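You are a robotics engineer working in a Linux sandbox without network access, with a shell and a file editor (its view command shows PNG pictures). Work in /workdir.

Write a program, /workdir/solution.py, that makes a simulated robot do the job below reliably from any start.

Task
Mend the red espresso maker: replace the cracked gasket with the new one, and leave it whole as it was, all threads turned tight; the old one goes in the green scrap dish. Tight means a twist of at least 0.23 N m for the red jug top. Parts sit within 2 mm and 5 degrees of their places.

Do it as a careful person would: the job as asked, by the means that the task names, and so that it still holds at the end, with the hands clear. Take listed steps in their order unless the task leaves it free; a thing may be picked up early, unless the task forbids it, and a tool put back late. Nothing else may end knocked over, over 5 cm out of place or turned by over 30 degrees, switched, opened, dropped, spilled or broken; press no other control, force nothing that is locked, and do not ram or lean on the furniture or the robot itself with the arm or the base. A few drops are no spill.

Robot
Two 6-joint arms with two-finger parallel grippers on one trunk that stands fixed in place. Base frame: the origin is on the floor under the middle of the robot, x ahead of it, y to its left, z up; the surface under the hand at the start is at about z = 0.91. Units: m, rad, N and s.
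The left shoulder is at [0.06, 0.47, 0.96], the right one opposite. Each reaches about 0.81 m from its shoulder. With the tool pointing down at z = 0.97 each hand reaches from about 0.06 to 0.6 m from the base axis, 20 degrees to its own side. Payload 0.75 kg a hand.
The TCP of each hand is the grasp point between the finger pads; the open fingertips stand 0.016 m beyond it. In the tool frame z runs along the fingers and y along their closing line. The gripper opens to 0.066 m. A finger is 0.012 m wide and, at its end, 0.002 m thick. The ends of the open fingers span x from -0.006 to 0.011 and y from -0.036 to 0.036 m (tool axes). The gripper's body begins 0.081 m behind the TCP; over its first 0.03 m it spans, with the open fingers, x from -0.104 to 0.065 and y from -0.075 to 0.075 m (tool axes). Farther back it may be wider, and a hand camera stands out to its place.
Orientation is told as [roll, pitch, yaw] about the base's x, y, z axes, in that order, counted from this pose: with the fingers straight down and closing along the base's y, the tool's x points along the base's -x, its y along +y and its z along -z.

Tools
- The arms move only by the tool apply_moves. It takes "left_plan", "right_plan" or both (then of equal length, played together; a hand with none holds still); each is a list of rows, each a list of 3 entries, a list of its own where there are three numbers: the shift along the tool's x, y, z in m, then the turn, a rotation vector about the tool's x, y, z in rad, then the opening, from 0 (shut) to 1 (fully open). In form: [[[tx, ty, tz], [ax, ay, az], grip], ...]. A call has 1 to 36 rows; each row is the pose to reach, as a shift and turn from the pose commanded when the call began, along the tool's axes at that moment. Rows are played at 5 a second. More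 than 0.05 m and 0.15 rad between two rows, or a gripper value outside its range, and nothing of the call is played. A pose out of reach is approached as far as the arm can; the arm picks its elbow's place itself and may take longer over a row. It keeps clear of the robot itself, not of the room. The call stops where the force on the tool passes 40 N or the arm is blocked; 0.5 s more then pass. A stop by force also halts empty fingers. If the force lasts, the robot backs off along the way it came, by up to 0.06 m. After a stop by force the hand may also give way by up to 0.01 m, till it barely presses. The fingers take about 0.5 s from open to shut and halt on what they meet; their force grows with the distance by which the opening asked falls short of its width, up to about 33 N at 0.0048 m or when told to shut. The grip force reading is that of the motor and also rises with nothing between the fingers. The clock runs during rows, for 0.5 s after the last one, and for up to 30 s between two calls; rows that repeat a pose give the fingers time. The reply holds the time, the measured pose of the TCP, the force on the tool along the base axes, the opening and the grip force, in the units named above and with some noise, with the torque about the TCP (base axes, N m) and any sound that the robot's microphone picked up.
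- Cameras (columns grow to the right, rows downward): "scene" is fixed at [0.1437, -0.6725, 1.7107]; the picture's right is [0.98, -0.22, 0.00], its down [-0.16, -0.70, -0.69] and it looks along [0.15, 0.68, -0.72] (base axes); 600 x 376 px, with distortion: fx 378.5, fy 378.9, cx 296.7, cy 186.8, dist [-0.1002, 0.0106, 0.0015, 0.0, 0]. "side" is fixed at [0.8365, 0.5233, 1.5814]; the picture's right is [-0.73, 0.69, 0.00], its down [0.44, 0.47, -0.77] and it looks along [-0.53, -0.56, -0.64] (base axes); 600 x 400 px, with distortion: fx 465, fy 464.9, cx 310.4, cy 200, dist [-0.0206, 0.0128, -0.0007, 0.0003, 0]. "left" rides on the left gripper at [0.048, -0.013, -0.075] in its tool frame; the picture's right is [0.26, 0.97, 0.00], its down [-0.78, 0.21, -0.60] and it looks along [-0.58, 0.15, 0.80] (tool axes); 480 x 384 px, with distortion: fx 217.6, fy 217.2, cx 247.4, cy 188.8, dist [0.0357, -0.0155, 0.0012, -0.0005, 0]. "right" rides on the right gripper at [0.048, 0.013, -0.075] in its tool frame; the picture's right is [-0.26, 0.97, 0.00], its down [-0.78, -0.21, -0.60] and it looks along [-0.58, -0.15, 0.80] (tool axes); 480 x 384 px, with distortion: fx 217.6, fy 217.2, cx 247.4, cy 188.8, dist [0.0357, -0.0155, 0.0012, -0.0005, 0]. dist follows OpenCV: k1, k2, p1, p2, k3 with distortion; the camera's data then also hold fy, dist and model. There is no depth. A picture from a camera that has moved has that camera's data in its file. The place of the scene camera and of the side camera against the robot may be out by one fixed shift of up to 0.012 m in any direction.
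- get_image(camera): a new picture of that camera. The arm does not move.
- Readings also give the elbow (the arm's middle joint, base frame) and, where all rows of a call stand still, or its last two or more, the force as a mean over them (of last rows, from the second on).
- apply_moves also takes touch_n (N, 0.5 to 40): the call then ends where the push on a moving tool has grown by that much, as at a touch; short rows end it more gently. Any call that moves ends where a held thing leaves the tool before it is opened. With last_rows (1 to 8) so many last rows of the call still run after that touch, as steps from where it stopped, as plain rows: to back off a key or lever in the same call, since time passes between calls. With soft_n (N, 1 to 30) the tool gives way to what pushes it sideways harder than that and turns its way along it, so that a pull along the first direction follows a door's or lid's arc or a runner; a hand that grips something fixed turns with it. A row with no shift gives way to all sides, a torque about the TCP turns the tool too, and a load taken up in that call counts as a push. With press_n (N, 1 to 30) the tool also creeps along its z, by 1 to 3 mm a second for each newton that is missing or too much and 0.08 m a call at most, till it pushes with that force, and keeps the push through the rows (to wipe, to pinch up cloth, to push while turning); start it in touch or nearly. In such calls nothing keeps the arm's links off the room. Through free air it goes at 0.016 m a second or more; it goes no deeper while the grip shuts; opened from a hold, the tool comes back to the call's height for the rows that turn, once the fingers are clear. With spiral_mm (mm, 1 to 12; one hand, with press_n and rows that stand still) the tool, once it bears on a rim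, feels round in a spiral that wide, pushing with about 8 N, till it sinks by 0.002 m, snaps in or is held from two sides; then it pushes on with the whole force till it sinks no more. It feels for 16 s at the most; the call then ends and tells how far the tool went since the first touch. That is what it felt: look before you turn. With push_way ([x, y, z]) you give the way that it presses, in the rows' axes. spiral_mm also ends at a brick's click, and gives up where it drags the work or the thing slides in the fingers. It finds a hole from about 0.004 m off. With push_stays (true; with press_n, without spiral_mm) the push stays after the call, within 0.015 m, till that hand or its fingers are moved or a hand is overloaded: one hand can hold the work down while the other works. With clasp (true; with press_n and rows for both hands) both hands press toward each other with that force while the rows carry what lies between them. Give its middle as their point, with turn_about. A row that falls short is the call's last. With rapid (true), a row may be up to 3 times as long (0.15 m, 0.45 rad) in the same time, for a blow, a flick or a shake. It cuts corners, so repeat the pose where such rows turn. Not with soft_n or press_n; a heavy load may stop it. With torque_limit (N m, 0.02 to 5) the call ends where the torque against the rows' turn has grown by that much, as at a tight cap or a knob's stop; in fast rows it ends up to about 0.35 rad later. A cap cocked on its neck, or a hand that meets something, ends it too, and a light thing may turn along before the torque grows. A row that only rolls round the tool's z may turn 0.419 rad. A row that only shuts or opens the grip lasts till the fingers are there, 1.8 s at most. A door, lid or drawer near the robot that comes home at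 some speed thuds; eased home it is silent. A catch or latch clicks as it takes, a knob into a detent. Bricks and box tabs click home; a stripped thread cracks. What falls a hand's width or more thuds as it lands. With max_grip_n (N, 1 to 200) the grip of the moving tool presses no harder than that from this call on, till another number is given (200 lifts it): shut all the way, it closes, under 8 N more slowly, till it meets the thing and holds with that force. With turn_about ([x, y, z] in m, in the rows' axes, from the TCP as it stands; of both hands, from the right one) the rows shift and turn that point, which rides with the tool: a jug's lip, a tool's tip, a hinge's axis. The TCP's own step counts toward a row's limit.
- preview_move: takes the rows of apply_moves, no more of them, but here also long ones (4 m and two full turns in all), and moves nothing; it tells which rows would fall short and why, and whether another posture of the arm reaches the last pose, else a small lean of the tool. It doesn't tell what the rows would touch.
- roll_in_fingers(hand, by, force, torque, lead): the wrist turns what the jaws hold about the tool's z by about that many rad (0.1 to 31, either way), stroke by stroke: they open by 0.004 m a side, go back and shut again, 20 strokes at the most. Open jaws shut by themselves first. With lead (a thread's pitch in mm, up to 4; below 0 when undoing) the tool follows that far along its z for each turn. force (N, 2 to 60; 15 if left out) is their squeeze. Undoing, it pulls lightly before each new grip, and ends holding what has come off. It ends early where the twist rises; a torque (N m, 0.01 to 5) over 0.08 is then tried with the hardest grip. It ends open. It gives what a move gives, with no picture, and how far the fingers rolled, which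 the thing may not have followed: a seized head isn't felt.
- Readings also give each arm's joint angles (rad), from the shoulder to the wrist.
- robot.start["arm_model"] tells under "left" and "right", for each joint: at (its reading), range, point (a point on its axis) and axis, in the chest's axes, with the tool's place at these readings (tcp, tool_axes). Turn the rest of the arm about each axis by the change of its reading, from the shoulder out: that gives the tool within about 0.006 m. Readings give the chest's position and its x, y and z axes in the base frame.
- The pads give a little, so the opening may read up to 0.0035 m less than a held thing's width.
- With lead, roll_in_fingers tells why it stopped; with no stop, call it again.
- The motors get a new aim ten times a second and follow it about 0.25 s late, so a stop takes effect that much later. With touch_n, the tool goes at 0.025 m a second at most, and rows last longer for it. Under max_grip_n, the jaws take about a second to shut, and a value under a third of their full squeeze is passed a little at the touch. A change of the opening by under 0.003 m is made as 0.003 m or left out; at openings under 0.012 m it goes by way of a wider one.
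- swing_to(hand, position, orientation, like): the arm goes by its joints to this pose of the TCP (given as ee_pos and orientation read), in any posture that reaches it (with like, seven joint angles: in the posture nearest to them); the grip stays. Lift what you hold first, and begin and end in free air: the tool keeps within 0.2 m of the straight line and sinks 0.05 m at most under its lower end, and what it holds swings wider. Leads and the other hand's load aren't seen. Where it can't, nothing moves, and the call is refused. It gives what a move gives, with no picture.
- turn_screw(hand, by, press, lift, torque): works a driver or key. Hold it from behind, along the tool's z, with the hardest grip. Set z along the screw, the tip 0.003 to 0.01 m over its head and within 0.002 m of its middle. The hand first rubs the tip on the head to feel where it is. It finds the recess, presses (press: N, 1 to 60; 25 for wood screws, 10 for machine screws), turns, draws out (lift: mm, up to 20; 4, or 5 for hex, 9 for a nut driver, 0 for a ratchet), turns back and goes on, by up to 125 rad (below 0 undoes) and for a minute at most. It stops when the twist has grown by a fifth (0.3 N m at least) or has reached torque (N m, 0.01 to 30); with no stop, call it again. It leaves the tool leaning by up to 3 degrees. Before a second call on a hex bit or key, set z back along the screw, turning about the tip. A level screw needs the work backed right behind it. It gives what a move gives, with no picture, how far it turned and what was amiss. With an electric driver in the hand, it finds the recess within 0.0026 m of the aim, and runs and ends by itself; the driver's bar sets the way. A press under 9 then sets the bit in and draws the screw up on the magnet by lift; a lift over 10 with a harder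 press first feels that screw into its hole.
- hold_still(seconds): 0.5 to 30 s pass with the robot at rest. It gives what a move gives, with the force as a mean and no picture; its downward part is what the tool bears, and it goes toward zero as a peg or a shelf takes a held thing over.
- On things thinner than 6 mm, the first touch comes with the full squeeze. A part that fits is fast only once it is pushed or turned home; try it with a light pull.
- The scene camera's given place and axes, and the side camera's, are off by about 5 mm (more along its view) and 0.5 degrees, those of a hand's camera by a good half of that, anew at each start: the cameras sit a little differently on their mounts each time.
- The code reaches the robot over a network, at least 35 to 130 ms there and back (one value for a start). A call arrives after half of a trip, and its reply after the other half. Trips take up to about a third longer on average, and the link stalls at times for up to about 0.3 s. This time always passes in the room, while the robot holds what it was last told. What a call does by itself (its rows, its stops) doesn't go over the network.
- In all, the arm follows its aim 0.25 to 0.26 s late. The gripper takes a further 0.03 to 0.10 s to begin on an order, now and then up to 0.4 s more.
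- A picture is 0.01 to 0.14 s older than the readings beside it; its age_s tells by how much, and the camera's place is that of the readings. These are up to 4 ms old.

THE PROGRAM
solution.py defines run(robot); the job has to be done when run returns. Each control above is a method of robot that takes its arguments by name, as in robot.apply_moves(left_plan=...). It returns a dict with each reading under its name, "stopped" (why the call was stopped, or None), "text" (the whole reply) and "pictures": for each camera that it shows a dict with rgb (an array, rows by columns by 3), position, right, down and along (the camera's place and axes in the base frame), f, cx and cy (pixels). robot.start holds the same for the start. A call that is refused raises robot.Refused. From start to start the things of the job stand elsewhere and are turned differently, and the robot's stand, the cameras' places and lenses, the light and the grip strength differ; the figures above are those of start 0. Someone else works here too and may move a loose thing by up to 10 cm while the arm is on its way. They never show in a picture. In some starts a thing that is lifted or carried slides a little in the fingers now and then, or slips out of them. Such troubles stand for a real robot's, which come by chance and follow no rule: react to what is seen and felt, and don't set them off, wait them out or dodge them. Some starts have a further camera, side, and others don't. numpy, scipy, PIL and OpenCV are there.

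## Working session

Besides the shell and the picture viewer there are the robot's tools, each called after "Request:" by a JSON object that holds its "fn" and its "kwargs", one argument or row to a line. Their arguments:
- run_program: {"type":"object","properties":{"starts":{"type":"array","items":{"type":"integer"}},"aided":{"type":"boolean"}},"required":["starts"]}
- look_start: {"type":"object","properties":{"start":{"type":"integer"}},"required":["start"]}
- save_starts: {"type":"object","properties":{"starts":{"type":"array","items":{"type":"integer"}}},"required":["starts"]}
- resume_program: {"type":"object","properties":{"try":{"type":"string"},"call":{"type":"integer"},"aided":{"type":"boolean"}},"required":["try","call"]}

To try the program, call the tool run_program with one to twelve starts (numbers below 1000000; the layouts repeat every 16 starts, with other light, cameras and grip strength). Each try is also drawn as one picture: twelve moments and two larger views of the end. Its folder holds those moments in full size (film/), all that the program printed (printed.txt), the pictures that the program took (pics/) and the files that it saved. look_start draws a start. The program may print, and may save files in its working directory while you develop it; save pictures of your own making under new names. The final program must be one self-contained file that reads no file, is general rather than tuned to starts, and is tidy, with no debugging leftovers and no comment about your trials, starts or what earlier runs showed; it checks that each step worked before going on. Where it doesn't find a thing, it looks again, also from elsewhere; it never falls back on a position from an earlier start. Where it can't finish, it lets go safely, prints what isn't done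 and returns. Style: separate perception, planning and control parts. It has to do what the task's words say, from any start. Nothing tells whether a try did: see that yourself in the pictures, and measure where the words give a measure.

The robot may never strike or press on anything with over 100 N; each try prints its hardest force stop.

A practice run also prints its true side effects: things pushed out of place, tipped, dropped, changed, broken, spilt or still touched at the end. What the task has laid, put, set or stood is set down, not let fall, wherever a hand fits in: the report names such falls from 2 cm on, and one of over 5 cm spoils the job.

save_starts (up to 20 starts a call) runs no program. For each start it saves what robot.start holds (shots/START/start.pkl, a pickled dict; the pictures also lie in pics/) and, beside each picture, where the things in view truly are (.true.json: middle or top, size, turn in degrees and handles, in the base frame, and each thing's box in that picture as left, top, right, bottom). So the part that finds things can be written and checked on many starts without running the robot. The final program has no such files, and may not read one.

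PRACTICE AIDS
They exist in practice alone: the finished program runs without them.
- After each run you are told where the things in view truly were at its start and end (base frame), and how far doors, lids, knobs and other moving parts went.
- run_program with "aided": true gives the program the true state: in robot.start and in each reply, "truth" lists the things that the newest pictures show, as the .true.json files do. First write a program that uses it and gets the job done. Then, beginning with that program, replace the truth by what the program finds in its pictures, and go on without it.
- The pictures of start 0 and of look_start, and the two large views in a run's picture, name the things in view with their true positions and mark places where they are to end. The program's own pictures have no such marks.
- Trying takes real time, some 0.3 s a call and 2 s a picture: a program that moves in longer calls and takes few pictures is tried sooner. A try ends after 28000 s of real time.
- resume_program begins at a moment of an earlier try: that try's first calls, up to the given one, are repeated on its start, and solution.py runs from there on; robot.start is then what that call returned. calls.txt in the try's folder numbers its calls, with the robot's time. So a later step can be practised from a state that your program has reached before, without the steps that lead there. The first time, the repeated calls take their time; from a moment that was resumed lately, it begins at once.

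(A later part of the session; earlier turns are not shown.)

```bash
cd /workdir; cat src/c_world.py src/e_plans.py
```

```text
# ----------------------------------------------------------------------------
# Perception: what is known of the whole scene
# ----------------------------------------------------------------------------

# Upright cylinders that cover each thing, in its own frame: x, bottom, top, radius.
RING_SOLIDS = [[0.0, -RING_THICKNESS, 0.0, RING_OUTER]]
SOLIDS = {"boiler": [[0.0, 0.0, 0.067, 0.039]],
          "jug": [[0.0, 0.049, 0.140, 0.038], [0.0, 0.140, 0.157, 0.009], [-0.040, 0.120, 0.131, 0.006],
                  [0.049, 0.114, 0.128, 0.008], [0.063, 0.077, 0.125, 0.007]],
          "plate": [[0.0, -0.0031, 0.0021, 0.028]],
          "old gasket": RING_SOLIDS,
          "new gasket": RING_SOLIDS,
          "dish": [[0.0, 0.0, 0.018, 0.070]],
          "box": [[x, 0.0, 0.024, 0.028] for x in (-0.025, 0.0, 0.025)]}
WORKTOP = np.array([[0.0, 0.0, 0.0, COUNTER, 10.0]])

# Heights of the floors that things are laid on, and of each part's frame in its seat on the boiler.
FLOORS = {"dish": 0.004, "box": 0.020}
SEATS = {"old gasket": 0.0625, "new gasket": 0.0625, "plate": 0.0644, "jug": 0.006}
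FLAT_PARTS = ("old gasket", "new gasket", "plate")
SHADES = {"old gasket": brownness, "new gasket": whiteness}
THREAD = 3 * math.pi


def placed(shape, pose):
    """A thing's cylinders in the base frame: x, y, bottom, top, radius."""
    shape = np.array(shape)
    feet = pose.outward(np.c_[shape[:, 0], np.zeros(len(shape)), shape[:, 1]])
    return np.c_[feet, feet[:, 2] + shape[:, 2] - shape[:, 1], shape[:, 3]]


def lying(name, place, floor=0.0):
    return upright(place[0], place[1], floor - SOLIDS[name][0][1])


def as_it_lies(pose):
    return pose if pose.tilt > ASKEW else levelled(pose)


def lies_as_seated(name, pose):
    return abs(pose.height - SEATS[name]) < 0.0015 and pose.tilt < 0.02


class World:
    """Where the things are, as far as the pictures have told."""

    def __init__(self):
        self.counter = CounterMap()
        self.places = {}
        self.twist = 0.0  # How far the jug is unscrewed from tight; None while it is off.
        self.home = None  # Where the boiler stood when the pot was first touched.
        self.room_map = None
        self.front = None  # The x of the counter's front edge.

    # What follows from the places

    def solids(self, *without):
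        return np.vstack([np.zeros((0, 5))] + [placed(SOLIDS[name], pose) for name, pose in self.places.items()
                                                if name not in without])

    def load(self, name):
        """The things that come along when this one is lifted."""
        return ["jug", "boiler"] if name == "jug" and self.twist is not None else [name]

    def seat(self, name):
        return self.places["boiler"].shifted(UP * SEATS[name])

    def off_seat(self, name):
        """How far a part that lies on the open boiler is from its middle; infinite if it lies elsewhere."""
        place = self.places.get(name)
        on_top = place is not None and abs(place.height - SEATS[name]) < 0.01
        return apart(place, self.places["boiler"]) if on_top else math.inf

    def seated(self, name):
        return self.off_seat(name) < 0.0016 and lies_as_seated(name, self.places[name])

    def in_dish(self, name):
        place = self.places[name]
        return apart(place, self.places["dish"]) < 0.03 and place.height < 0.012 and place.tilt < 0.1

    def jug_on(self, boiler):
        """The jug's pose as it is now screwed on, for a pose of the boiler."""
        return boiler.shifted(UP * SEATS["jug"] * np.clip(self.twist / THREAD, 0, 1)).spun(self.twist)

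    def chart(self):
        """Works out the room on the counter, with the things of the job thought away."""
        bare = self.counter.bare()
        extent = cv2.fillConvexPoly(np.zeros_like(bare), cv2.convexHull(cv2.findNonZero(cv2.erode(bare, disc(8)))), 1)
        for x, y, _, _, radius in self.solids("jug"):
            column, row = (np.array([x, y]) - MAP_ORIGIN) / MAP_STEP
            cv2.circle(bare, (round(column), round(row)), round((radius + 0.022) / MAP_STEP), 1, -1)
        bare = cv2.morphologyEx(bare, cv2.MORPH_CLOSE, disc(12)) & cv2.dilate(extent, disc(5))
        self.front = MAP_ORIGIN[0] + MAP_STEP * np.median(bare.argmax(1)[bare.any(1)])
        self.room_map = cv2.distanceTransform(np.pad(bare[1:-1, 1:-1], 1), cv2.DIST_L2, 5) * MAP_STEP

    def room(self, points):
        """How far points are from the counter's edge and from everything that is no part of the job."""
        cells = (np.atleast_2d(points)[:, :2] - MAP_ORIGIN) / MAP_STEP
        return map_coordinates(self.room_map, cells.T[::-1], order=0)

    # Changes

    def note(self, name, pose):
        if name == "jug" and self.twist is not None:
            self.places["boiler"] = upright(pose.p[0], pose.p[1], 0, pose.yaw - self.twist)
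        elif name == "boiler" or name == "plate" and lies_as_seated(name, pose):
            shift = (pose.p - self.places["boiler"].p) * [1, 1, 0]
            stack = ["boiler"] + [part for part in FLAT_PARTS if self.off_seat(part) < 0.015]
            self.places.update({part: self.places[part].shifted(shift) for part in stack})
        self.places[name] = pose

    def touched(self):
        self.home = self.home or self.places["boiler"]

    def turn_jug(self, angle):
        """Notes that the jug has been turned on its thread."""
        self.twist += angle
        self.places["jug"] = self.jug_on(self.places["boiler"])

    def opened(self):
        """Notes that the jug has come off, and lays bare the parts that were shut in."""
        self.twist = None
        self.places.update({name: self.seat(name) for name in ("old gasket", "plate")})

    def put(self, name, pose):
        """Notes that a thing has been let go. A jug that stands on the boiler is at the start of its thread."""
        boiler = self.places["boiler"]
        if self.load(name) == ["jug"] and apart(pose, boiler) < 0.015:
            for part in FLAT_PARTS:
                if self.off_seat(part) < 0.015:
                    del self.places[part]
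            self.twist = THREAD + (pose.yaw - boiler.yaw - THREAD) % (2 * math.pi)
            self.places["jug"] = self.jug_on(boiler)
        else:
            self.note(name, pose)

    def dropped(self, name, pose):
        self.put(name, lying(self.load(name)[-1], pose.p).spun(pose.yaw))

    # Looking

    def discover(self, name):
        """Looks for a large thing in all the views of the map; tells whether it was seen."""
        views = self.counter.views
        sightings = [find_block(views, name)] if name in BLOCKS else (find_jug(view, None) for view in views[::-1])
        pose = next(filter(None, sightings), None)
        if pose is not None:
            self.note(name, pose)
        return pose is not None

    def sight_held(self, name, view, guess, fingertips):
        """The pose of a thing in the fingers, which may have slid from the guess; None if it isn't seen."""
        if name == "plate":
            return self.sight(name, view, guess, 0.008)
        if name in SHADES:
            ring, share = fit_ring(view, SHADES[name], guess, [0.0003, 0.0003, 0.0005, 0.1, 0.1, 0.1], (9, 5, 2.5, 2), fingertips)
            return ring if share > RING_FIT else None
        jug, _, share = fit_edges(view, guess, [0.003, 0.003, 0.003, 0, 0, 0], jug_edges, (15, 8, 4, 3))
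        return jug if share > 0.6 else None

    def sight(self, name, view, guess, reach):
        """A thing's pose in a view, within reach of the guess; None if it isn't seen there."""
        if name == "jug":
            return find_jug(view, guess)
        if name == "boiler":
            return find_funnel(view, guess, reach)
        if name in BLOCKS:
            pose = find_block([view], name)
            return guess if pose and apart(pose, guess) < 0.01 else pose
        pose = find_plate(view, guess, reach) if name == "plate" else find_ring(view, SHADES[name], guess, reach)
        return pose and pose.spun(guess.yaw - pose.yaw)

    def recheck(self, name, view):
        """Looks for a thing at its last known place, then wherever it may have come to lie; tells whether it was seen."""
        last = self.places[name]
        guesses = [(last, 0.015)]
        if name == "boiler":
            if self.off_seat("plate") < 0.015:
                return self.recheck("plate", view)
            guesses.append((last, 0.12))
        elif name in FLAT_PARTS:
            guesses += [(lying(name, last.p, floor), 0.13) for floor in (0.0, FLOORS["box"], LIP_HEIGHT)]
        for guess, reach in guesses:
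            pose = self.sight(name, view, guess, reach)
            if pose is not None and self.room(pose.p)[0] > 0:
                boiler = name in SHADES and pose.height > 0.05 and find_funnel(view, upright(*pose.p[:2]), 0.03)
                if boiler:
                    self.note("boiler", boiler.spun(self.places["boiler"].yaw))
                self.note(name, pose)
                return True
        return False

    def align(self, view):
        """Corrects the pot's place across the line of sight of a view from the side; tells whether it was there."""
        jug = self.places["jug"]
        seen, _, share = fit_edges(view, jug, [0.003, 0.003, 0.003, 0, 0, 0], jug_edges, (12, 8, 4, 3))
        across = unit(np.cross(UP, jug.p - view.pose.p))
        if share > 0.4:
            self.note("jug", jug.shifted(across * (across @ (seen.p - jug.p))))
        return share > 0.4

    def read_valve(self, view):
        """Takes the boiler's turn from its valve, and the least twist that agrees with it; tells whether it did."""
        boiler = valve_yaw(view, self.places["boiler"])
        if boiler is not None:
            self.places["boiler"] = boiler
            if self.twist is not None:
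                self.twist = math.pi / 2 + wrapped(self.places["jug"].yaw - boiler.yaw - math.pi / 2)
        return boiler is not None
# ----------------------------------------------------------------------------
# Planning: room for the hands
# ----------------------------------------------------------------------------

# Balls that cover a hand, in tool axes: x, y, z, radius. A finger's y counts from its inner face.
FINGER_BALLS = np.array([[0.0045, 0.002, 0.011, 0.006], [0.003, 0.005, -0.003, 0.011], [0.001, 0.009, -0.024, 0.017],
                         [0.0, 0.013, -0.052, 0.026]])
BODY_BALLS = np.array([[0.0, y, -0.108, 0.031] for y in (-0.05, -0.025, 0.0, 0.025, 0.05)] + [
    [0.053, -0.013, -0.082, 0.013], [0.053, 0.013, -0.082, 0.013], [-0.080, 0.0, -0.128, 0.031],
    [-0.045, 0.0, -0.135, 0.020], [0.0, 0.0, -0.150, 0.042], [0.0, 0.0, -0.200, 0.045]])


def hand_balls(tool, opening=FULL_OPENING):
    fingers = FINGER_BALLS + [0, opening / 2, 0, 0]
    balls = np.vstack([fingers, fingers * [1, -1, 1, 1], BODY_BALLS])
    return np.c_[tool.outward(balls[:, :3]), balls[:, 3]]


def clearance(balls, solids):
    aside = np.linalg.norm(balls[:, None, :2] - solids[:, :2], axis=2) - solids[:, 4]
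    beyond = np.maximum(solids[:, 2] - balls[:, 2:3], balls[:, 2:3] - solids[:, 3])
    return float((np.hypot(aside.clip(0), beyond.clip(0)) - balls[:, 3:]).min(initial=1.0))


def ball_gap(first, second):
    return float((np.linalg.norm(first[:, None, :3] - second[:, :3], axis=2) - first[:, 3:] - second[:, 3]).min())


def solid_gap(first, second):
    aside = np.linalg.norm(first[:, None, :2] - second[:, :2], axis=2) - first[:, 4:] - second[:, 4]
    beyond = np.maximum(second[:, 2] - first[:, 3:4], first[:, 2:3] - second[:, 3])
    return float(np.maximum(aside, beyond).min(initial=1.0))


def plan_route(chain, first, last, opening, solids, other_hand):
    """Joint angles to pass through, so that the hand keeps clear of the things and of the other hand."""
    def room(q):
        balls = hand_balls(chain.pose(q), opening)
        return min(clearance(balls, np.vstack([solids, WORKTOP])), ball_gap(balls, other_hand))

    def margin(route):
        ends, least = (room(first), room(last)), 1.0
        for a, b in zip([first] + route, route):
            for share in np.linspace(0, 1, 2 + int(np.abs(b - a).max() / 0.08)):
                q = a + share * (b - a)
                wanted = min([0.03] + [end + 0.05 * np.abs(q - at).max() - 0.004 for end, at in zip(ends, (first, last))])
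                least = min(least, room(q) - wanted)
        return least

    best = (-1.0, None)
    for up, down in ((0, 0), (0.4, 0), (0, 0.4), (0.4, 0.4), (1, 0), (0, 1), (1, 1)):
        route = [chain.tucked(q, share) for q, share in ((first, up), (last, down)) if share] + [last]
        best = max(best, (margin(route), route), key=lambda option: option[0])
        if best[0] >= 0:
            break
    if best[0] < -0.015:
        raise Trouble("there is no clear way for the hand")
    return best[1]


# ----------------------------------------------------------------------------
# Planning: the grips
# ----------------------------------------------------------------------------

FINGERTIP = np.array([0.0045, 0.0, 0.0166])
TIP_CORNERS = np.array([[0.00937, 0.0, 0.01717], [-0.00052, 0.0, 0.01604]])
LEVEL_PITCH = 0.115
KNOB_IN_HAND = np.array([0.001, 0.0, 0.007])
HOLD_PITCH, HOLD_HEIGHT, HOLD_DEPTH = math.radians(22), 0.0345, 0.0025
WATCH_BACK = 0.12
SPANNER_SLACK = 0.15

# How a thing is handled: the opening to come with, how far the fingertips reach below a flat thing's frame, the
# squeeze, the least and most that the jaws may then read, the heights of the first and last look on the way in, that
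# of the last look over its seat, that from which it is let go, the tool's pitches to choose from, and the slack on
# each of the tool's axes.
Style = namedtuple("Style", "opening depth force widths hover near seat_near drop pitches slack")
FLAT_PITCHES = [LEVEL_PITCH + lean for lean in (0, 0.15, -0.15, 0.3, -0.3, 0.45)]
RING_STYLE = Style(0.015, 0.0023, 12, (0.0038, 0.0056), 0.025, 0.006, 0.006, 0.0015, FLAT_PITCHES,
                   np.array([0.0015, 0.0007, 0.0005, 0.015, 0.02, 0.04]))
STYLES = {"jug": Style(0.033, 0.0, 200, (0.013, 0.017), 0.028, 0.004, 0.016, 0.0, [0, -0.15, -0.3, -0.45, -0.6],
                       np.array([0.001, 0.001, 0.0012, 0.008, 0.008, 0.05])),
          "plate": Style(FULL_OPENING, 0.0012, 10, (0.053, 0.0575), 0.025, 0.007, 0.005, 0.0005, FLAT_PITCHES,
                         np.array([0.002, 0.0007, 0.0005, 0.007, 0.02, 0.05])),
          "old gasket": RING_STYLE,
          "new gasket": RING_STYLE._replace(widths=(0.0029, 0.0052))}
SEAT_SLACK = np.array([0.0005, 0.0005, 0.0006, 0.008, 0.008, 0.01])


def grip_on(name, hand, pitch):
    """The tool's pose in a thing's frame: on the jug's knob, across the plate, or on a gasket's wall with the
    gasket on the side that the hand's camera faces."""
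    axes = tool_axes(0, pitch, 0)
    if name == "jug":
        return Pose(UP * KNOB_HEIGHT - axes @ KNOB_IN_HAND, axes)
    corners = TIP_CORNERS @ axes.T
    dipped = np.maximum(corners[:, 2].min() + 0.0025 - corners[:, 2], 0)
< truncated lines 309-359 >
...return [Pose([x, side * y, COUNTER + 0.225], tool_axes(0, 0, -side * yaw)) for x, y, yaw in places]


def valve_lookouts(chain, boiler):
    """Poses with the camera on the valve's side of the boiler, then on its other sides."""
    for side in boiler.yaw + math.pi / 2 + np.radians([0, -90, 90, 180]):
        poses = (chain.leaned(Pose(boiler.p + heading(side) * 0.035 + UP * 0.195, tool_axes(0, 0, side + math.pi + roll)))
                 for roll in (0, 0.4, -0.4))
        yield from [pose for pose in poses if chain.posture(pose) is not None][:1]


# ----------------------------------------------------------------------------
# Planning: who does what, and where
# ----------------------------------------------------------------------------

# The tool's pose is place @ grip, from the thing's present place to the target.
Carry = namedtuple("Carry", "hand name grip target")
# The worker turns the jug from above while the helper, pointing along the way, holds the boiler. The valve then has
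# to lie beyond the helper's fingertips, and the handle may sweep only so far to either side.
Setup = namedtuple("Setup", "worker helper boiler way")

SPOTS = np.array([[x, y, COUNTER] for x in np.arange(0.29, 0.58, 0.015) for y in np.arange(-0.36, 0.54, 0.015)])
SPINS = np.radians(np.arange(0, 360, 15))
HEADROOM = 0.012
CRANK_SPAN = 1.25
HANDLE_FROM_WAY = np.radians([-42, -24])
HANDLE_SWEEP = math.radians(108)


class Planner:
    def __init__(self, world, chains):
        self.world, self.chains = world, chains

    def _distance(self, hand, points):
        return np.linalg.norm(np.atleast_2d(points)[:, :2] - self.chains[hand].shoulder[:2], axis=1)

    def nearest_hand(self, place):
        return min(HANDS, key=lambda hand: self._distance(hand, place)[0])

    def _shape(self, name):
        return sum((SOLIDS[part] for part in self.world.load(name)), [])

    def _gaps(self, radius, *without):
        """For each spot, the room that a thing of this radius has there."""
        solids = self.world.solids(*without)
        aside = np.linalg.norm(SPOTS[:, None, :2] - solids[:, :2], axis=2) - solids[:, 4]
        return np.minimum(aside.min(1), self.world.room(SPOTS) + 0.005) - radius

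    def spots(self, name, cost):
        """Free places on the counter for a thing, the best first. cost is one number for each of SPOTS."""
        load = self.world.load(name)
        gaps = self._gaps(SOLIDS[name][0][3], *load)
        cost = cost + 4 * np.maximum(0.055 - gaps, 0) + 3 * np.maximum(self.world.front + 0.11 - SPOTS[:, 0], 0)
        if "jug" not in load:
            cost = cost + 2 * np.maximum(0.135 - np.linalg.norm((SPOTS - self.world.places["jug"].p)[:, :2], axis=1), 0)
        return [lying(load[-1], SPOTS[k]) for k in np.argsort(cost) if gaps[k] > 0.02 and cost[k] < 10]

    def parking(self, name, hand):
        """Spots near the boiler for a part that is to go back, off the middle where the hands pass things on."""
        reach = self._distance(hand, SPOTS)
        cost = np.linalg.norm(SPOTS - self.world.places["boiler"].p, axis=1) + 0.1 * (np.abs(SPOTS[:, 1]) < 0.09)
        return self.spots(name, cost + 2 * np.maximum(reach - 0.44, 0) + 10 * ((reach > 0.51) | (reach < 0.24)))[:25]

    def jug_stand(self, held):
        """Where to stand the jug, which is in the hand already."""
        for spot in self.parking("jug", held.hand):
            carry = self.carry(held.hand, "jug", spot, grip=held.grip)
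            if carry:
                return carry.target
        raise Trouble("there is no place to stand the jug")

    def _raised_side(self, name, place):
        """The way to the side by which a gasket must be taken if it lies askew, or else None."""
        to_boiler = (self.world.places["boiler"].p - place.p) * [1, 1, 0]
        if name in SHADES and place.height > 0.05 and 0.004 < norm(to_boiler) < 0.03:
            return unit(to_boiler)
        return unit(place.R[:, 2] * [-1, -1, 0]) if name in SHADES and place.tilt > ASKEW else None

    def _stances(self, hand, name, place, grip, spins):
        """Of the grip's turns about the thing's axis, those at which the hand can work: cost, turn, the wrist's roll."""
        chain, style, world = self.chains[hand], STYLES[name], self.world
        body = placed(self._shape(name)[:1], place)
        under = [part for part, pose in world.places.items() if solid_gap(body, placed(SOLIDS[part], pose)) < 0.004]
        solids, found = world.solids(*world.load(name), *under), []
        side = self._raised_side(name, place)
        for spin in spins:
            tool = place.spun(spin) @ grip
            q = chain.posture(tool) if side is None or (tool.outward(FINGERTIP) - place.p) @ side > 0.016 else None
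            if q is not None and chain.posture(tool.shifted(UP * style.hover)) is not None:
                room = clearance(hand_balls(tool, style.opening), solids)
                if room > 0.005:
                    cost = 0.05 * abs(q[5]) + 20 * max(0, 0.025 - room) + 5 * max(0, chain.stretch(tool) - 0.55)
                    found.append((cost, spin, q[5]))
        return found

    def grip(self, name):
        """A hand and its grip for working on a thing where it is."""
        place = self.world.places[name]
        for pitch in STYLES[name].pitches:
            stances = [(cost, hand, spin) for hand in HANDS
                       for cost, spin, _ in self._stances(hand, name, place, grip_on(name, hand, pitch), SPINS)]
            if stances:
                _, hand, spin = min(stances)
                return hand, Pose([0, 0, 0]).spun(spin) @ grip_on(name, hand, pitch)
        raise Trouble(f"no hand reaches the {name}")

    def carry(self, hand, name, target, keep_turn=False, place=None, grip=None, pitches=6):
        """A way for one hand to bring a thing to a target, or None. With grip, the thing is in the hand already."""
        place = place or self.world.places[name]
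        if self._distance(hand, [place.p, target.p]).max() > 0.72:
            return None
        for base in [grip] if grip else [grip_on(name, hand, pitch) for pitch in STYLES[name].pitches[:pitches]]:
            starts = [(0, 0, 0)] if grip else self._stances(hand, name, place, base, SPINS)
            ends = starts and self._stances(hand, name, target, base, [s[1] for s in starts] if keep_turn else SPINS)
            pairs = sorted((a[0] + b[0] + 0.1 * abs(a[2] - b[2]), a[1], b[1]) for a in starts for b in ends
                           if a[1] == b[1] or not keep_turn)
            for _, first, last in pairs[:12]:
                carry = Carry(hand, name, Pose([0, 0, 0]).spun(first) @ base, target.spun(last - first))
                if self.path(carry, place) is not None:
                    return carry
        return None

    def relay(self, name, target, keep_turn, pitches):
        """A carry to a spot from where the other hand can go on to the target, or None."""
        place = self.world.places[name]
        giver = self.nearest_hand(place.p)
        taker = HANDS[giver == "left"]
        far = np.maximum(self._distance(giver, SPOTS), self._distance(taker, SPOTS))
        for spot in self.spots(name, 2 * far + 10 * (far > 0.66))[:25]:
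            carry = self.carry(taker, name, target, place=spot, pitches=pitches) and self.carry(giver, name, spot, pitches=pitches)
            if carry and self.carry(taker, name, target, keep_turn, carry.target, pitches=pitches):
                return carry
        return None

    def leg(self, name, targets, keep_turn):
        """The next carry that brings a thing toward one of the targets, and whether it is the last."""
        for pitches in (4, 6):
            for target in targets:
                for hand in sorted(HANDS, key=lambda hand: self._distance(hand, target.p)[0]):
                    carry = self.carry(hand, name, target, keep_turn, pitches=pitches)
                    if carry:
                        return carry, True
            carry = self.relay(name, targets[0], keep_turn, pitches) if targets else None
            if carry:
                return carry, False
        raise Trouble(f"no hand can bring the {name} to its place")

    def vantages(self, name):
        """Hands and their poses from which to search for a thing, the most promising first."""
        last, solids = self.world.places[name].p, self.world.solids()
        heights = (0.095, 0.135, 0.185) if name in ("plate", "boiler") else (0.185,)
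        for away in (0.0, 0.09, 0.18):
            for angle in np.linspace(0, 2 * math.pi, 1 + int(away / 0.018), endpoint=False):
                place = last + away * heading(angle)
                hand = self.nearest_hand(place)
                chain = self.chains[hand]
                poses = (chain.leaned(above(chain, place, height)) for height in heights
                         if height > 0.18 or place[0] < self.world.front + 0.03 or self.world.room(place)[0] > 0.02)
                usable = [pose for pose in poses if chain.posture(pose) is not None and clearance(hand_balls(pose), solids) > 0.015]
                if usable and in_work_area(place):
                    yield hand, usable[0]

    def path(self, carry, place):
        """The thing's poses from just above a place to just above the target, as low as it may go; or None."""
        chain, world, name = self.chains[carry.hand], self.world, carry.name
        shape, solids = self._shape(name), np.vstack([world.solids(*world.load(name)), WORKTOP])
        if solid_gap(placed(shape, carry.target)[3:5], solids) < 0.01:
            return None
        rolls = [wrapped((end @ carry.grip).yaw + math.pi - bearing(end.p - chain.shoulder)) for end in (place, carry.target)]
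        spin = rolls[1] - rolls[0] + bearing(carry.target.p - chain.shoulder) - bearing(place.p - chain.shoulder)
        shift = (carry.target.p - place.p) * [1, 1, 0]
        shares = np.linspace(0, 1, 2 + int(max(norm(shift) / 0.018, abs(spin) / 0.15)))
        options = []
        for bow in (0, 0.06, -0.06, 0.12, -0.12)[:5 if norm(shift) > 0.1 else 1]:
            points = place.p + np.outer(shares, shift) + np.outer(np.sin(math.pi * shares) ** 0.7 * bow, unit(np.cross(UP, shift)))
            poses = [upright(x, y, 0, place.yaw + share * spin) for (x, y, _), share in zip(points, shares)]
            heights = np.array([self._clear_height(pose, shape, carry, solids) for pose in poses])
            heights = np.max([heights, np.r_[heights[1:], 0], np.r_[place.height, heights[:-1]]], 0)
            if world.load(name) == ["jug"]:
                heights = np.maximum.accumulate(heights[::-1])[::-1]
            poses = [pose.shifted(UP * height) for pose, height in zip(poses, heights)]
            overhangs = bow and points[1:-1, 0].min() < world.front + 0.05
            if not overhangs and all(chain.posture(pose @ carry.grip, FULL_REACH - 0.003) is not None for pose in poses):
                options.append((heights.max() + 0.1 * abs(bow), poses))
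        return min(options, key=lambda option: option[0])[1] if options else None

    def _clear_height(self, pose, shape, carry, solids):
        """The height to which a thing must be raised from a pose, so that it and the hand pass over what is there."""
        balls, body = hand_balls(pose @ carry.grip, STYLES[carry.name].opening), placed(shape, pose)
        parts = np.vstack([body[:, [0, 1, 2, 4]], balls - np.outer(balls[:, 3], [0, 0, 1, 0])])
        over = np.linalg.norm(parts[:, None, :2] - solids[:, :2], axis=2) < parts[:, 3:] + solids[:, 4] + 0.012
        height = ((solids[:, 3] - parts[:, 2:3])[over]).max() + HEADROOM
        unknown = self.world.room(pose.p)[0] < shape[0][3]
        return max(height, COUNTER + 0.04 - body[:, 2].min()) if unknown else height

    def setup(self):
        """Where the pot is to stand for both hands to work at it, as near to its present place as may be."""
        boiler, load = self.world.places["boiler"], ("jug", "boiler")
        spots, home = np.vstack([boiler.p, SPOTS]), self.world.home or boiler
        gaps = np.r_[0.04, self._gaps(0.039, *load)]
        ways, options = np.radians(np.arange(-120, 121, 6)), []
        for worker, helper in (HANDS, HANDS[::-1]):
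            near, far = self._distance(worker, spots), self._distance(helper, spots)
            base = (6 * np.linalg.norm(spots - boiler.p, axis=1) + 3 * np.linalg.norm(spots - home.p, axis=1)
                    + 10 * np.maximum(near - 0.46, 0) + 10 * np.maximum(far - 0.74, 0) + 20 * np.maximum(0.04 - gaps, 0))
            for k in np.flatnonzero((gaps > 0.02) & (0.27 < near) & (near < 0.5) & (far < 0.81)):
                for way in ways[np.abs(wrapped(ways - bearing(spots[k] - self.chains[helper].shoulder))) < 1.0]:
                    as_it_is = k == 0 and HANDLE_FROM_WAY[0] <= wrapped(boiler.yaw - way) <= HANDLE_FROM_WAY[1]
                    yaw = boiler.yaw if as_it_is else way + HANDLE_FROM_WAY.mean()
                    cost = base[k] + 0.5 * (not as_it_is) + 0.2 * abs(wrapped(yaw - boiler.yaw))
                    options.append((cost, worker, helper, k, yaw, way))
        solids, best = self.world.solids(*load), (math.inf, None)
        for cost, worker, helper, k, yaw, way in sorted(options):
            if cost >= best[0]:
                break
            setup = Setup(worker, helper, upright(*spots[k, :2], 0, yaw), way)
            best = min(best, (cost + self._strain(setup, solids), setup), key=lambda option: option[0])
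        if best[1] is None:
            raise Trouble("there is no place where both hands can work at the pot")
        return best[1]

    def _strain(self, setup, solids):
        """How awkward a setup is for the hands; infinite if they can't work there."""
        worker, helper, boiler = self.chains[setup.worker], self.chains[setup.helper], setup.boiler
        strain = 0.0
        for back in (0.0, 0.03, 0.06, WATCH_BACK):
            tool = holder_pose(boiler, setup.way, back)
            q, balls = helper.posture(tool), hand_balls(tool)
            low = balls[(balls[:, 2] - balls[:, 3] < COUNTER + 0.045) & (balls[:, 0] > self.world.front + 0.04)]
            room = min(clearance(balls, solids), (self.world.room(low) - low[:, 3] + 0.01).min(initial=1.0))
            if q is None or abs(q[4]) < 0.22 or room < 0.008:
                return math.inf
            strain = max(strain, 30 * max(0, 0.025 - room) + 2 * max(0, 0.35 - abs(q[4])))
        for sense, first, last in ((1, 0.0, CRANK_SPAN), (-1, CRANK_SPAN, -0.7)):
            stroke, spanner = best_spanner(worker, boiler.spun(first), sense, abs(last - first))
            if stroke < abs(last - first):
                return math.inf
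            strain += 0.1 * spanner.flipped
        if worker.posture(above(worker, boiler.p, 0.172)) is None:
            return math.inf
        return strain if any(self.carry(hand, "jug", self.world.jug_on(boiler), True) for hand in HANDS) else math.inf
```

```bash
cd /workdir; sed -n 88,150p src/e_plans.py; cat dev/x5.py; cat dev/ck.py; ls runs | tail -30
```

```text
def grip_on(name, hand, pitch):
    """The tool's pose in a thing's frame: on the jug's knob, across the plate, or on a gasket's wall with the
    gasket on the side that the hand's camera faces."""
    axes = tool_axes(0, pitch, 0)
    if name == "jug":
        return Pose(UP * KNOB_HEIGHT - axes @ KNOB_IN_HAND, axes)
    corners = TIP_CORNERS @ axes.T
    dipped = np.maximum(corners[:, 2].min() + 0.0025 - corners[:, 2], 0)
    tip = np.r_[dipped @ corners[:, :2] / dipped.sum(), corners[:, 2].min()]
    aside = 0.0 if name == "plate" else 0.0255 if hand == "right" else -0.0255
    return Pose(np.array([0, aside, -STYLES[name].depth]) - tip, axes)


def holder_pose(boiler, way, back=0.0):
    """Nearly level fingers round the boiler's waist, pointing along a bearing; or drawn back from there."""
    axes = tool_axes(0, HOLD_PITCH - math.pi / 2, way)
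    rise = 0.5 * max(0.0, back - 0.06)
    return Pose(boiler.p + UP * (HOLD_HEIGHT + rise) + heading(way) * (HOLD_DEPTH - back) - axes @ FINGERTIP, axes)


class Spanner(namedtuple("Spanner", "sense flipped")):
    """The open hand as a spanner: one finger behind the handle, one against the lid's rim. Sense 1 loosens. Flipped,
    the two fingers change places."""

    def pose(self, jug, angle=0.0, slack=0.0, up=0.0):
        grip = Pose([0.0265, self.sense * 0.0142, 0.1315 + up], tool_axes(0, 0, self.sense * (math.radians(219.2) - slack)))
        tool = jug.spun(self.sense * angle) @ grip
        return tool @ Pose([0.008, 0, 0]).spun(math.pi) if self.flipped else tool

    def stroke(self, chain, jug, span):
        """How far, up to a span, an arm can turn the jug in this way."""
        last = chain.posture(self.pose(jug, 0, SPANNER_SLACK, 0.022))
        for angle in np.linspace(0, span, 2 + int(span / 0.1)):
            q = chain.posture(self.pose(jug, angle))
            if q is None or last is None or abs(q[5] - last[5]) > 1:
                return max(0.0, angle - 0.15)
            last = q
        return span


def best_spanner(chain, jug, sense, span):
    spanners = (Spanner(sense, flipped) for flipped in (False, True))
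    return max(((spanner.stroke(chain, jug, span), spanner) for spanner in spanners), key=lambda option: option[0])


def above(chain, place, height, roll=0.0):
    """The fingertips at a height over a place, pointing down, with the wrist rolled from its middle."""
    axes = tool_axes(0, 0, bearing(place - chain.shoulder) + roll)
    return Pose(np.r_[place[:2], COUNTER + height] - axes @ FINGERTIP, axes)


# Where the left hand looks from, as x, y, yaw: for the survey, whose last is its rest, and for things not yet found.
LOOKOUTS = ((0.25, 0.28, 0.1), (0.27, 0.14, 0.6), (0.25, 0.45, 0.15))
FURTHER_LOOKOUTS = ((0.36, 0.12, 0.6), (0.40, 0.30, 0.2), (0.40, 0.48, 0.0), (0.30, 0.36, 0.7))


def lookouts(hand, places=LOOKOUTS):
    side = 1 if hand == "left" else -1
    return [Pose([x, side * y, COUNTER + 0.225], tool_axes(0, 0, -side * yaw)) for x, y, yaw in places]


_withdraw = Job.withdraw
def withdraw(self):
    say('VERDICT', truth('jug'), truth('boiler'), truth('new gasket'), truth('plate'), truth('old gasket'), truth('dish'))
    say('== LOOSENING TEST')
    self.arrange()
    with self.boiler_held():
        self.crank(1, 0.36, 1.6)
    _withdraw(self)
Job.withdraw = withdraw
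import re,sys,glob
for run in sys.argv[1:]:
    print('==',run); out=[]; last=None
    for l in open(sorted(glob.glob('/workdir/runs/%s*'%run),key=len)[0]+'/printed.txt'):
        m=re.match(r'(\d+) crank (\S+) (\S+) (\S+) T \[.*, (\S+)\] y(\S+) t(\d+) \[(\S+), (\S+)\] T \[.*?\] y(\S+)',l)
        if m:
            n=int(m[1])
            if last and n>last+2: print(' '.join(out)); out=[]
            last=n; tw=(float(m[6])-float(m[10])+90)%360-90
            out.append('%d:%.2f(%d%d%d)'%(tw,float(m[3]),round(float(m[8])*1000)%10,round(float(m[5])*1000)%10,round(float(m[9])*1000)%10))
    print(' '.join(out))
029_start8
029_start9
030_start0
031_start0
032_start0
033_start0
034_start0
035_start0
036_start0
037_start0
038_start0
039_start0
040_start0
041_start0
042_start1
042_start2
042_start3
042_start4
043_start1
043_start10
043_start11
043_start12
043_start13
043_start14
043_start2
043_start5
043_start6
043_start7
043_start8
043_start9
```

```bash
cd /workdir; cat src/c_things.py
```

```text
# ----------------------------------------------------------------------------
# Perception: the things of the job
# ----------------------------------------------------------------------------

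# The espresso maker's measures. The jug's frame lies where the boiler's foot is while the two are screwed together,
# with x toward the handle.
RED_PROFILE = [(0.0293 + 0.0077 * share, 0.0705 + 0.0605 * share) for share in np.linspace(0, 1, 13)] + [
    (0.0260, 0.1358), (0.0150, 0.1398)]
LID_HEIGHT, LID_RADIUS = 0.131, 0.037
KNOB_HEIGHT, KNOB_RADIUS = 0.1525, 0.008
HANDLE_LINE = np.array([[0.044, 0, 0.122], [0.050, 0, 0.122], [0.056, 0, 0.120], [0.061, 0, 0.115],
                        [0.063, 0, 0.108], [0.063, 0, 0.100], [0.063, 0, 0.092], [0.063, 0, 0.084]])
SPOUT_LINE = np.array([[-0.039, 0, 0.128], [-0.042, 0, 0.128], [-0.044, 0, 0.129], [-0.039, 0, 0.123]])


def purity(view, channel, least_light=0.0):
    """By how much one of red, green and blue outweighs the two others."""
    colour = view.colour
    return (colour[..., channel] - np.delete(colour, channel, 2).max(2)) / (colour.sum(2).clip(least_light) + 0.25)


def redness(view):
    return purity(view, 0)


def pixels_of(mask):
    return np.argwhere(mask)[:, ::-1].astype(float)


def in_work_area(place):
    return 0.2 < place[0] < 0.72 and -0.5 < place[1] < 0.62


def silhouette(view, pose, profile):
    """Outline of a convex turned shape: its points in the shape's frame, their pixels and outward normals."""
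    points = np.vstack([circle(radius, height, 96) for radius, height in profile])
    local = view.pose.inward(pose.outward(points))
    if local[:, 2].min() < 0.01:
        return points[:0], np.zeros((0, 2)), np.zeros((0, 2))
    flat = (local[:, :2] / local[:, 2:] * 200).astype(np.float32)
    corners = points[cv2.convexHull(flat, returnPoints=False).ravel()]
    corners = np.vstack([corners, corners[:1]])
    way = np.r_[0, np.cumsum(np.linalg.norm(np.diff(view.project(pose.outward(corners)), axis=0), axis=1))]
    marks = np.linspace(0, way[-1], 110, endpoint=False)
    points = np.stack([np.interp(marks, way, corners[:, k]) for k in range(3)], 1)
    pixels = view.project(pose.outward(points))
    along = unit(np.roll(pixels, -1, 0) - np.roll(pixels, 1, 0))
    normals = np.c_[along[:, 1], -along[:, 0]]
    return points, pixels, normals * np.sign(((pixels - pixels.mean(0)) * normals).sum())


def fit_edges(view, guess, spread, find_edges, reaches, free_size=False, pivot=None):
    """Fits a thing's pose to edges. find_edges(view, pose, size, reach) gives model points, the pixels where their
    edges were found, the edges' normals and how many were sought. Gives pose, size and the share that fits."""
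    spread = np.r_[np.maximum(spread, 1e-6), 0.03 if free_size else 1e-6]
    step, share = np.zeros(7), 0.0

    def moved(step):
        return guess.swung(guess.p if pivot is None else pivot, step[3:6]).shifted(step[:3])

    for reach in reaches:
        points, pixels, normals, sought = find_edges(view, moved(step), 1 + step[6], reach)
        if len(points) < 12:
            return guess, 1.0, 0.0

        def misfit(scaled):
            shown = view.project(moved(scaled * spread).outward(points * (1 + scaled[6] * spread[6])))
            return np.r_[((shown - pixels) * normals).sum(1) / 0.6, scaled]

        def loss(squares):
            width = np.r_[np.full(len(points), max(1.0, reach / 3) ** 2), np.full(7, 1e6)]
            damping = 1 / (1 + squares / width)
            return np.array([-width * np.log(damping), damping, -damping ** 2 / width])

        fit = least_squares(misfit, step / spread, loss=loss, max_nfev=20)
        step, share = fit.x * spread, (np.abs(fit.fun[:-7]) < 2.0).sum() / sought
    return moved(step), 1 + step[6], float(share)


def jug_edges(view, pose, size, reach):
    points, pixels, normals = silhouette(view, pose, np.array(RED_PROFILE) * size)
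    if not len(points):
        return points, pixels, normals, 0
    image = purity(view, 0, 1.3)
    if reach > 5:
        image = 2 * np.clip(image - 0.02, 0, 0.1)
    hidden = (view.sample(finger_mask(view), pose.outward(points)) > 0) | (points[:, 2] < 0.076)
    offset, fall, inner, outer = strongest_fall(image, pixels, normals, reach, 1.5)
    pixels = pixels + offset[:, None] * normals
    sought = view.inside(pixels, 3) & ~hidden
    good = sought & (fall > 0.05) & (outer < 0.6 * inner)
    return points[good] / size, pixels[good], 0.6 * normals[good], max(int(sought.sum()), 40)


def spot_jug(view, lift=0.0):
    """Rough place of the upright jug from the red patch in one picture, or None."""
    mask = cv2.morphologyEx((redness(view) > 0.17).astype(np.uint8), cv2.MORPH_CLOSE, disc(2))
    for blob in blobs(mask, 40)[:3]:
        middle = pixels_of(blob).mean(0)
        if view.rays(middle)[2] * (COUNTER + 0.108 + lift - view.pose.p[2]) <= 0:
            continue
        place = view.at_height(middle, 0.108 + lift)
        if in_work_area(place):
            pose = upright(place[0], place[1], lift)
            outline = silhouette(view, pose, RED_PROFILE)[1]
            if len(outline) and 0.25 < blob.sum() / cv2.contourArea(outline.astype(np.float32)) < 1.8:
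                return pose
    return None


def handle_yaw(view, pose):
    """The turn of the jug about its own axis that best puts its handle on a dark band and its spout on red."""
    angles = np.radians(np.arange(0, 360, 2.0))
    score = 0.15 * (np.cos(angles) > 0.99)
    across = np.array([[0, -0.003, 0], [0, 0, 0], [0, 0.003, 0]])
    handle = (HANDLE_LINE[:, None] + across).reshape(-1, 3)
    body = np.zeros(view.light.shape, np.uint8)
    cv2.fillConvexPoly(body, silhouette(view, pose, RED_PROFILE)[1].round().astype(np.int32), 1)
    red = np.clip(redness(view) / 0.2, 0, 1)
    dark = np.clip((0.65 - view.colour.max(2)) / 0.3, 0, 1) * (1 - red)
    distance = norm(pose.outward([0, 0, 0.11]) - view.pose.p)
    broad = cv2.morphologyEx(dark, cv2.MORPH_OPEN, disc(math.ceil(0.011 * view.focal[0] / distance)))
    signs = ((handle, dark - 0.5 - 0.5 * broad, False), (SPOUT_LINE, 0.6 * (red - 0.5), True))
    fingers = finger_mask(view)
    for k, angle in enumerate(angles):
        for line, image, like_body in signs:
            points = pose.spun(angle).outward(line)
            behind = np.linalg.norm(points - view.pose.p, axis=1) > distance
            hidden = (view.sample(fingers, points) > 0) | (view.sample(body, points) > 0) & (behind | like_body)
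            score[k] += (view.sample(image, points) * (view.shows(points) & ~hidden)).mean()
    score = np.convolve(np.r_[score[-2:], score, score[:2]], np.ones(5) / 5, "valid")
    return pose.spun(angles[score.argmax()])


def find_jug(view, guess):
    """The upright jug at about the height of the guess: near it, or else wherever the view shows it. None if it isn't seen."""
    for rough in filter(None, (guess, spot_jug(view, guess.height if guess else 0.0))):
        jug, _, share = fit_edges(view, Pose(rough.p, (guess or rough).R), [0.01, 0.01, 0.002, 0, 0, 0], jug_edges,
                                  (25, 15, 8, 4, 3))
        if share > 0.6:
            return handle_yaw(view, jug)
    return None


def finger_mask(view):
    """Where a hand's own fingers may stand in its picture."""
    mask = np.zeros(view.light.shape, np.uint8)
    if view.camera in HANDS:
        corners = np.array([[0.0105, 0.0, 0.018], [-0.0015, -0.0005, 0.017], [-0.0285, 0.007, -0.060],
                            [0.0175, 0.0165, -0.018], [0.0245, 0.001, -0.035], [0.0245, 0.030, -0.035],
                            [0.0245, 0.003, -0.060], [0.0245, 0.030, -0.060]])
        for side in (-1, 1):
            local = view.mount.inward((corners + [0, view.opening / 2, 0]) * [1, side, 1])
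            flat = local[:, :2] / np.maximum(local[:, 2:], 0.005) * view.focal + view.centre
            cv2.fillConvexPoly(mask, cv2.convexHull(flat.round().astype(np.int32)), 1)
        mask = cv2.dilate(mask, disc(2))
    return mask


# The filter plate and the funnel's floor have rings of holes. The plate's frame lies in its perforated floor.
HOLES = np.vstack([circle(ring, 0.0, 6 * ring) for ring in range(1, 6)])
PLATE_SPACING, FUNNEL_SPACING = 0.00383, 0.00362
FUNNEL_FLOOR, LIP_HEIGHT, LIP_RADIUS = 0.036, 0.061, 0.021


def plane_view(view, image, pose, half, step):
    """The image as it would look on the xy plane of a pose; rows run along its y."""
    x, y = np.meshgrid(*[np.arange(-round(half / step), round(half / step) + 1) * step] * 2)
    points = pose.outward(np.stack([x, y, np.zeros_like(x)], -1))
    pixels = view.project(points).astype(np.float32)
    flat = cv2.remap(image, pixels[..., 0], pixels[..., 1], cv2.INTER_CUBIC, borderMode=cv2.BORDER_REPLICATE)
    return flat, view.shows(points) & (cv2.remap(finger_mask(view), pixels[..., 0], pixels[..., 1], 0) == 0)


def hole_pattern(view, pose, half, step):
    grey, valid = plane_view(view, np.log(view.rgb.mean(2).astype(np.float32) + 0.1 * view.level), pose, half, step)
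    dark = cv2.GaussianBlur(grey, (0, 0), 0.0013 / step) - cv2.GaussianBlur(grey, (0, 0), 0.0004 / step)
    return np.clip(dark, -0.05, 0.12) * valid, valid


def spot_holes(view, guess, reach, spacing, sizes):
    """The rough pose of the rings of holes, in about the plane of the guess, and how well they match there."""
    step = 0.0005
    pattern = hole_pattern(view, guess, reach + 0.022, step)[0]
    energy = np.sqrt(cv2.blur(pattern ** 2, (70, 70))[44:-44, 44:-44].clip(0) + 0.01 ** 2) * 70
    best = (guess, 0.0)
    for size in sizes:
        for yaw in np.radians(np.arange(0, 60, 4.0)):
            stencil = np.zeros((89, 89), np.float32)
            for hole in HOLES @ turn(UP * yaw).T * spacing * size / step + 44:
                cv2.circle(stencil, (int(hole[0] * 16), int(hole[1] * 16)), 14, 1.0, -1, cv2.LINE_8, 4)
            stencil = cv2.GaussianBlur(stencil, (0, 0), 1.0) - cv2.GaussianBlur(stencil, (0, 0), 2.6)
            _, score, _, corner = cv2.minMaxLoc(cv2.matchTemplate(pattern, stencil / norm(stencil), cv2.TM_CCORR) / energy)
            if score > best[1]:
                place = guess.outward(np.r_[(np.array(corner) + 44 - len(pattern) // 2) * step, 0])
                best = (Pose(view.pose.p + (place - view.pose.p) / size, guess.R @ turn(UP * yaw)), score)
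    return best


def hole_edges(view, pose, holes, least):
    """Where the holes are seen, each given twice: for its column and for its row."""
    step = 0.00025
    pattern, valid = hole_pattern(view, pose, 0.024, step)
    places = holes[:, :2]
    window = np.stack(np.mgrid[-6:7, -6:7], -1).reshape(-1, 2) * step
    window = window[np.linalg.norm(window, axis=1) < 0.0016]
    sought = map_coordinates(valid.astype(np.uint8), places.T[::-1] / step + len(pattern) // 2, order=0) > 0
    for _ in range(3):
        around = (places[:, None] + window) / step + len(pattern) // 2
        weight = np.maximum(map_coordinates(pattern, [around[..., 1], around[..., 0]], order=1), 0) ** 2
        places = places + weight @ window / (weight.sum(1, keepdims=True) + 1e-9)
    good = sought & (weight.max(1) > 0.015 ** 2)
    pixels = view.project(pose.outward(np.c_[places, np.zeros(len(places))][good]))
    return (np.repeat(holes[good], 2, 0), np.repeat(pixels, 2, 0), np.tile(2 * np.eye(2), (good.sum(), 1)),
            2 * max(int(sought.sum()), least))


def find_plate(view, guess, reach):
    """The filter plate's full pose, or None."""
    def edges(view, pose, size, reach):
        return hole_edges(view, pose, HOLES * PLATE_SPACING, 45)

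    pose, score = spot_holes(view, guess, reach, PLATE_SPACING, (0.96, 1.0, 1.04))
    if score < 0.35:
        return None
    pose, _, share = fit_edges(view, pose, np.repeat([0.005, 0.15], 3), edges, (3, 3, 3))
    return pose if share > 0.6 else None


def find_funnel(view, boiler, reach):
    """The open boiler's pose, by the holes that are seen through its funnel's mouth; or None."""
    def edges(view, pose, size, reach):
        holes, eye = HOLES * FUNNEL_SPACING, pose.inward(view.pose.p)
        crossings = holes + (eye - holes) * (LIP_HEIGHT - FUNNEL_FLOOR) / eye[2]
        return hole_edges(view, pose, holes[np.linalg.norm(crossings[:, :2], axis=1) < LIP_RADIUS - 0.0015], 25)

    pose, score = spot_holes(view, boiler.shifted(UP * FUNNEL_FLOOR), reach, FUNNEL_SPACING, (1.0,))
    if score < 0.2:
        return None
    pose, _, share = fit_edges(view, pose, [0.003, 0.003, 0, 0, 0, 0.1], edges, (3, 3))
    return upright(pose.p[0], pose.p[1], 0, boiler.yaw) if share > 0.6 else None


# A gasket's frame lies in its upper face. Its rims, as the camera sees them: radius, height, and whether the wall at
# that rim faces the camera.
RING_OUTER, RING_INNER, RING_THICKNESS = 0.0285, 0.0230, 0.0035
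RING_RIMS = ((RING_OUTER, 0.0, False), (RING_OUTER, -RING_THICKNESS, True), (RING_INNER, 0.0, False), (0.0237, 0.0, True))
ASKEW, RING_FIT = 0.06, 0.55


def brownness(view):
    return 2 * (view.colour[..., 0] - view.colour[..., 2])


def whiteness(view):
    return view.colour.min(2)


def spot_ring(view, image, guess, reach):
    """A gasket's rough pose in the plane of the guess: a ring that stands out in the image nearly all round."""
    step, half = 0.001, 36
    flat, valid = plane_view(view, image, guess, reach + half * step, step)
    flat, valid = cv2.GaussianBlur(flat, (0, 0), 0.8), valid.astype(np.float32)
    size = len(flat) - 2 * half

    def at(source, radius, angle):
        x, y = (half + round(radius / step * along) for along in heading(angle)[:2])
        return source[y:y + size, x:x + size]

    total, count = np.zeros((size, size), np.float32), np.zeros((size, size), np.float32)
    for angle in np.linspace(0, 2 * math.pi, 48, endpoint=False):
        inner, middle, outer = (at(flat, radius, angle) for radius in (0.019, 0.0257, 0.0325))
        shown = at(valid, 0.019, angle) * at(valid, 0.0325, angle)
        total += shown * np.clip((middle - np.maximum(inner, outer)) / 0.15, -1, 1)
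        count += shown
    _, score, _, corner = cv2.minMaxLoc(cv2.GaussianBlur(total / np.maximum(count, 30), (0, 0), 0.8))
    place = guess.outward(np.r_[(np.array(corner) - size // 2) * step, 0])
    return Pose(place, guess.R) if score > 0.3 else None


def rim_edges(view, image, pose, rim, reach):
    radius, height, facing = rim
    points = circle(radius, height, 90)
    walls = unit(points * [1, 1, 0]) * (1 if radius == RING_OUTER else -1)
    chosen = ((walls * unit(pose.inward(view.pose.p) - points)).sum(1) > 0) == facing
    points, walls = points[chosen], walls[chosen]
    pixels = view.project(pose.outward(points))
    along = unit(view.project(pose.outward(points + 1e-4 * np.cross(UP, walls))) - pixels)
    normals = np.c_[along[:, 1], -along[:, 0]]
    normals *= np.sign(((view.project(pose.outward(points + 1e-4 * walls)) - pixels) * normals).sum(1))[:, None]
    offset, fall = strongest_fall(image, pixels, normals, reach, 1.25)[:2]
    pixels = pixels + offset[:, None] * normals
    sought = view.inside(pixels, 3) & (view.sample(finger_mask(view), pose.outward(points)) == 0)
    good = sought & (fall > 0.06)
    return points[good], pixels[good], normals[good], int(sought.sum())


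def fit_ring(view, shade, guess, spread, reaches, pivot=None):
    """A gasket's pose close to the guess, and the share of its rims that fit. shade gives the image in which it stands out."""
    images = [shade(view)] * 3 + [view.light / view.level]

    def edges(view, pose, size, reach):
        points, pixels, normals, sought = zip(*(rim_edges(view, image, pose, rim, reach) for image, rim in zip(images, RING_RIMS)))
        return np.vstack(points), np.vstack(pixels), np.vstack(normals), max(sum(sought), 80)

    pose, _, share = fit_edges(view, guess, spread, edges, reaches, pivot=pivot)
    return pose, share


def find_ring(view, shade, guess, reach):
    """A gasket's pose within reach of the guess, or None. It counts as level unless it is clearly askew."""
    rough = spot_ring(view, shade(view), guess, reach)
    if rough is None:
        return None
    first = max(2.5, 0.003 * view.focal[0] / norm(rough.p - view.pose.p))
    askew, askew_share = fit_ring(view, shade, rough, [0.005, 0.005, 0.005, 0.15, 0.15, 0], (first, first, 2.5, 2))
    level, level_share = max((fit_ring(view, shade, levelled(start), [0.005, 0.005, 0.003, 0, 0, 0], (2.5, 2.5, 2))
                              for start in (rough, askew)), key=lambda fit: fit[1])
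    if askew.tilt > ASKEW and askew_share > max(RING_FIT, level_share + 0.06):
        return askew
    return level if level_share > RING_FIT else None


def greenness(view):
    return purity(view, 1) / 0.03 - 0.7


def blueness(view):
    """High for a true blue, and not for teal."""
    red, green, blue = np.moveaxis(view.colour, 2, 0)
    return np.minimum(blue - green, 2 * blue - 3 * green + red) / (view.colour.sum(2) + 0.25) / 0.04 - 1


# Coloured blocks: colour, length, width, height.
BLOCKS = {"dish": (greenness, 0.110, 0.100, 0.018), "box": (blueness, 0.085, 0.038, 0.020)}


def find_block(views, name):
    """The pose of the green dish or the blue box, anywhere on the counter; None if it isn't seen."""
    shade, length, width, height = BLOCKS[name]
    step, plane = 0.003, upright(0.45, 0.05, 0.7 * height)
    votes = 0.0
    for view in views:
        share = np.clip(shade(view), 0, 1)
        votes = votes + np.stack([np.multiply(*plane_view(view, image.astype(np.float32), plane, 0.6, step))
                                  for image in (share, view.bare_counter() * (1 - share))])
    x, y = np.meshgrid(*[np.arange(-32, 33) * step] * 2)
    coloured, bare = votes / np.maximum(votes.sum(0), 1)
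    best = (0.4, None)
    for yaw in np.radians(np.arange(0, 180, 6)):
        along, across = x * math.cos(yaw) + y * math.sin(yaw), y * math.cos(yaw) - x * math.sin(yaw)
        beyond = np.maximum(np.abs(along) - length / 2, np.abs(across) - width / 2)
        inner, rim = ((part / part.sum()).astype(np.float32) for part in (beyond < 0, (beyond > 0.002) & (beyond < 0.015)))
        score = cv2.filter2D(coloured, -1, inner - rim) - 0.5 * cv2.filter2D(bare, -1, inner)
        score[:, round((0.6 + 0.72 - plane.p[0]) / step):] = 0
        _, value, _, corner = cv2.minMaxLoc(score)
        if value > best[0]:
            best = (value, upright(*(plane.p[:2] + np.array(corner) * step - 0.6), 0, yaw))
    return best[1]


# The boiler's frame lies in its foot, with x where the handle points when the jug is tight. The valve is on its y.
VALVE = np.array([0.0, 0.035, 0.025])


def valve_yaw(view, boiler):
    """The boiler turned so that its brass valve is where the view shows it, or None."""
    colour = view.colour
    brass = (colour[..., :2].min(2) - colour[..., 2]) / (colour.sum(2) + 0.25) * (finger_mask(view) == 0)
    angles = np.radians(np.arange(0, 360, 0.5))
    patch = VALVE + np.array([[x, y, z] for x in (-0.002, 0, 0.002) for y in (-0.001, 0.001) for z in (-0.002, 0, 0.002)])
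    points = boiler.outward(np.array([patch @ turn(UP * angle).T for angle in angles]))
    facing = np.cos(angles + boiler.yaw + math.pi / 2 - bearing(view.pose.p - boiler.p)) > 0.3
    score = (view.sample(brass, points) * view.shows(points)).mean(1) * facing
    if score.max() < 0.03:
        return None
    offsets = wrapped(angles - angles[score.argmax()])
    weight = np.maximum(score - 0.5 * score.max(), 0) * (np.abs(offsets) < 0.25)
    return boiler.spun(angles[score.argmax()] + weight @ offsets / weight.sum())


def shows_old_gasket(view, boiler):
    """Whether a view from the side shows the brown band on the boiler's neck."""
    toward = bearing(view.pose.p - boiler.p)
    wall = np.array([[boiler.p + RING_OUTER * heading(toward + angle) + UP * height
                      for angle in np.linspace(-0.9, 0.9, 19)] for height in np.arange(0.052, 0.0701, 0.001)])
    brown = 1.5 * brownness(view) / (view.colour.sum(2) + 0.25)
    profile = np.median(view.sample(brown * (redness(view) < 0.2), wall), 1)
    say("band", profile.round(2))
    return profile[4:-4].max() - max(profile[:4].mean(), profile[-4:].mean()) > 0.12
```

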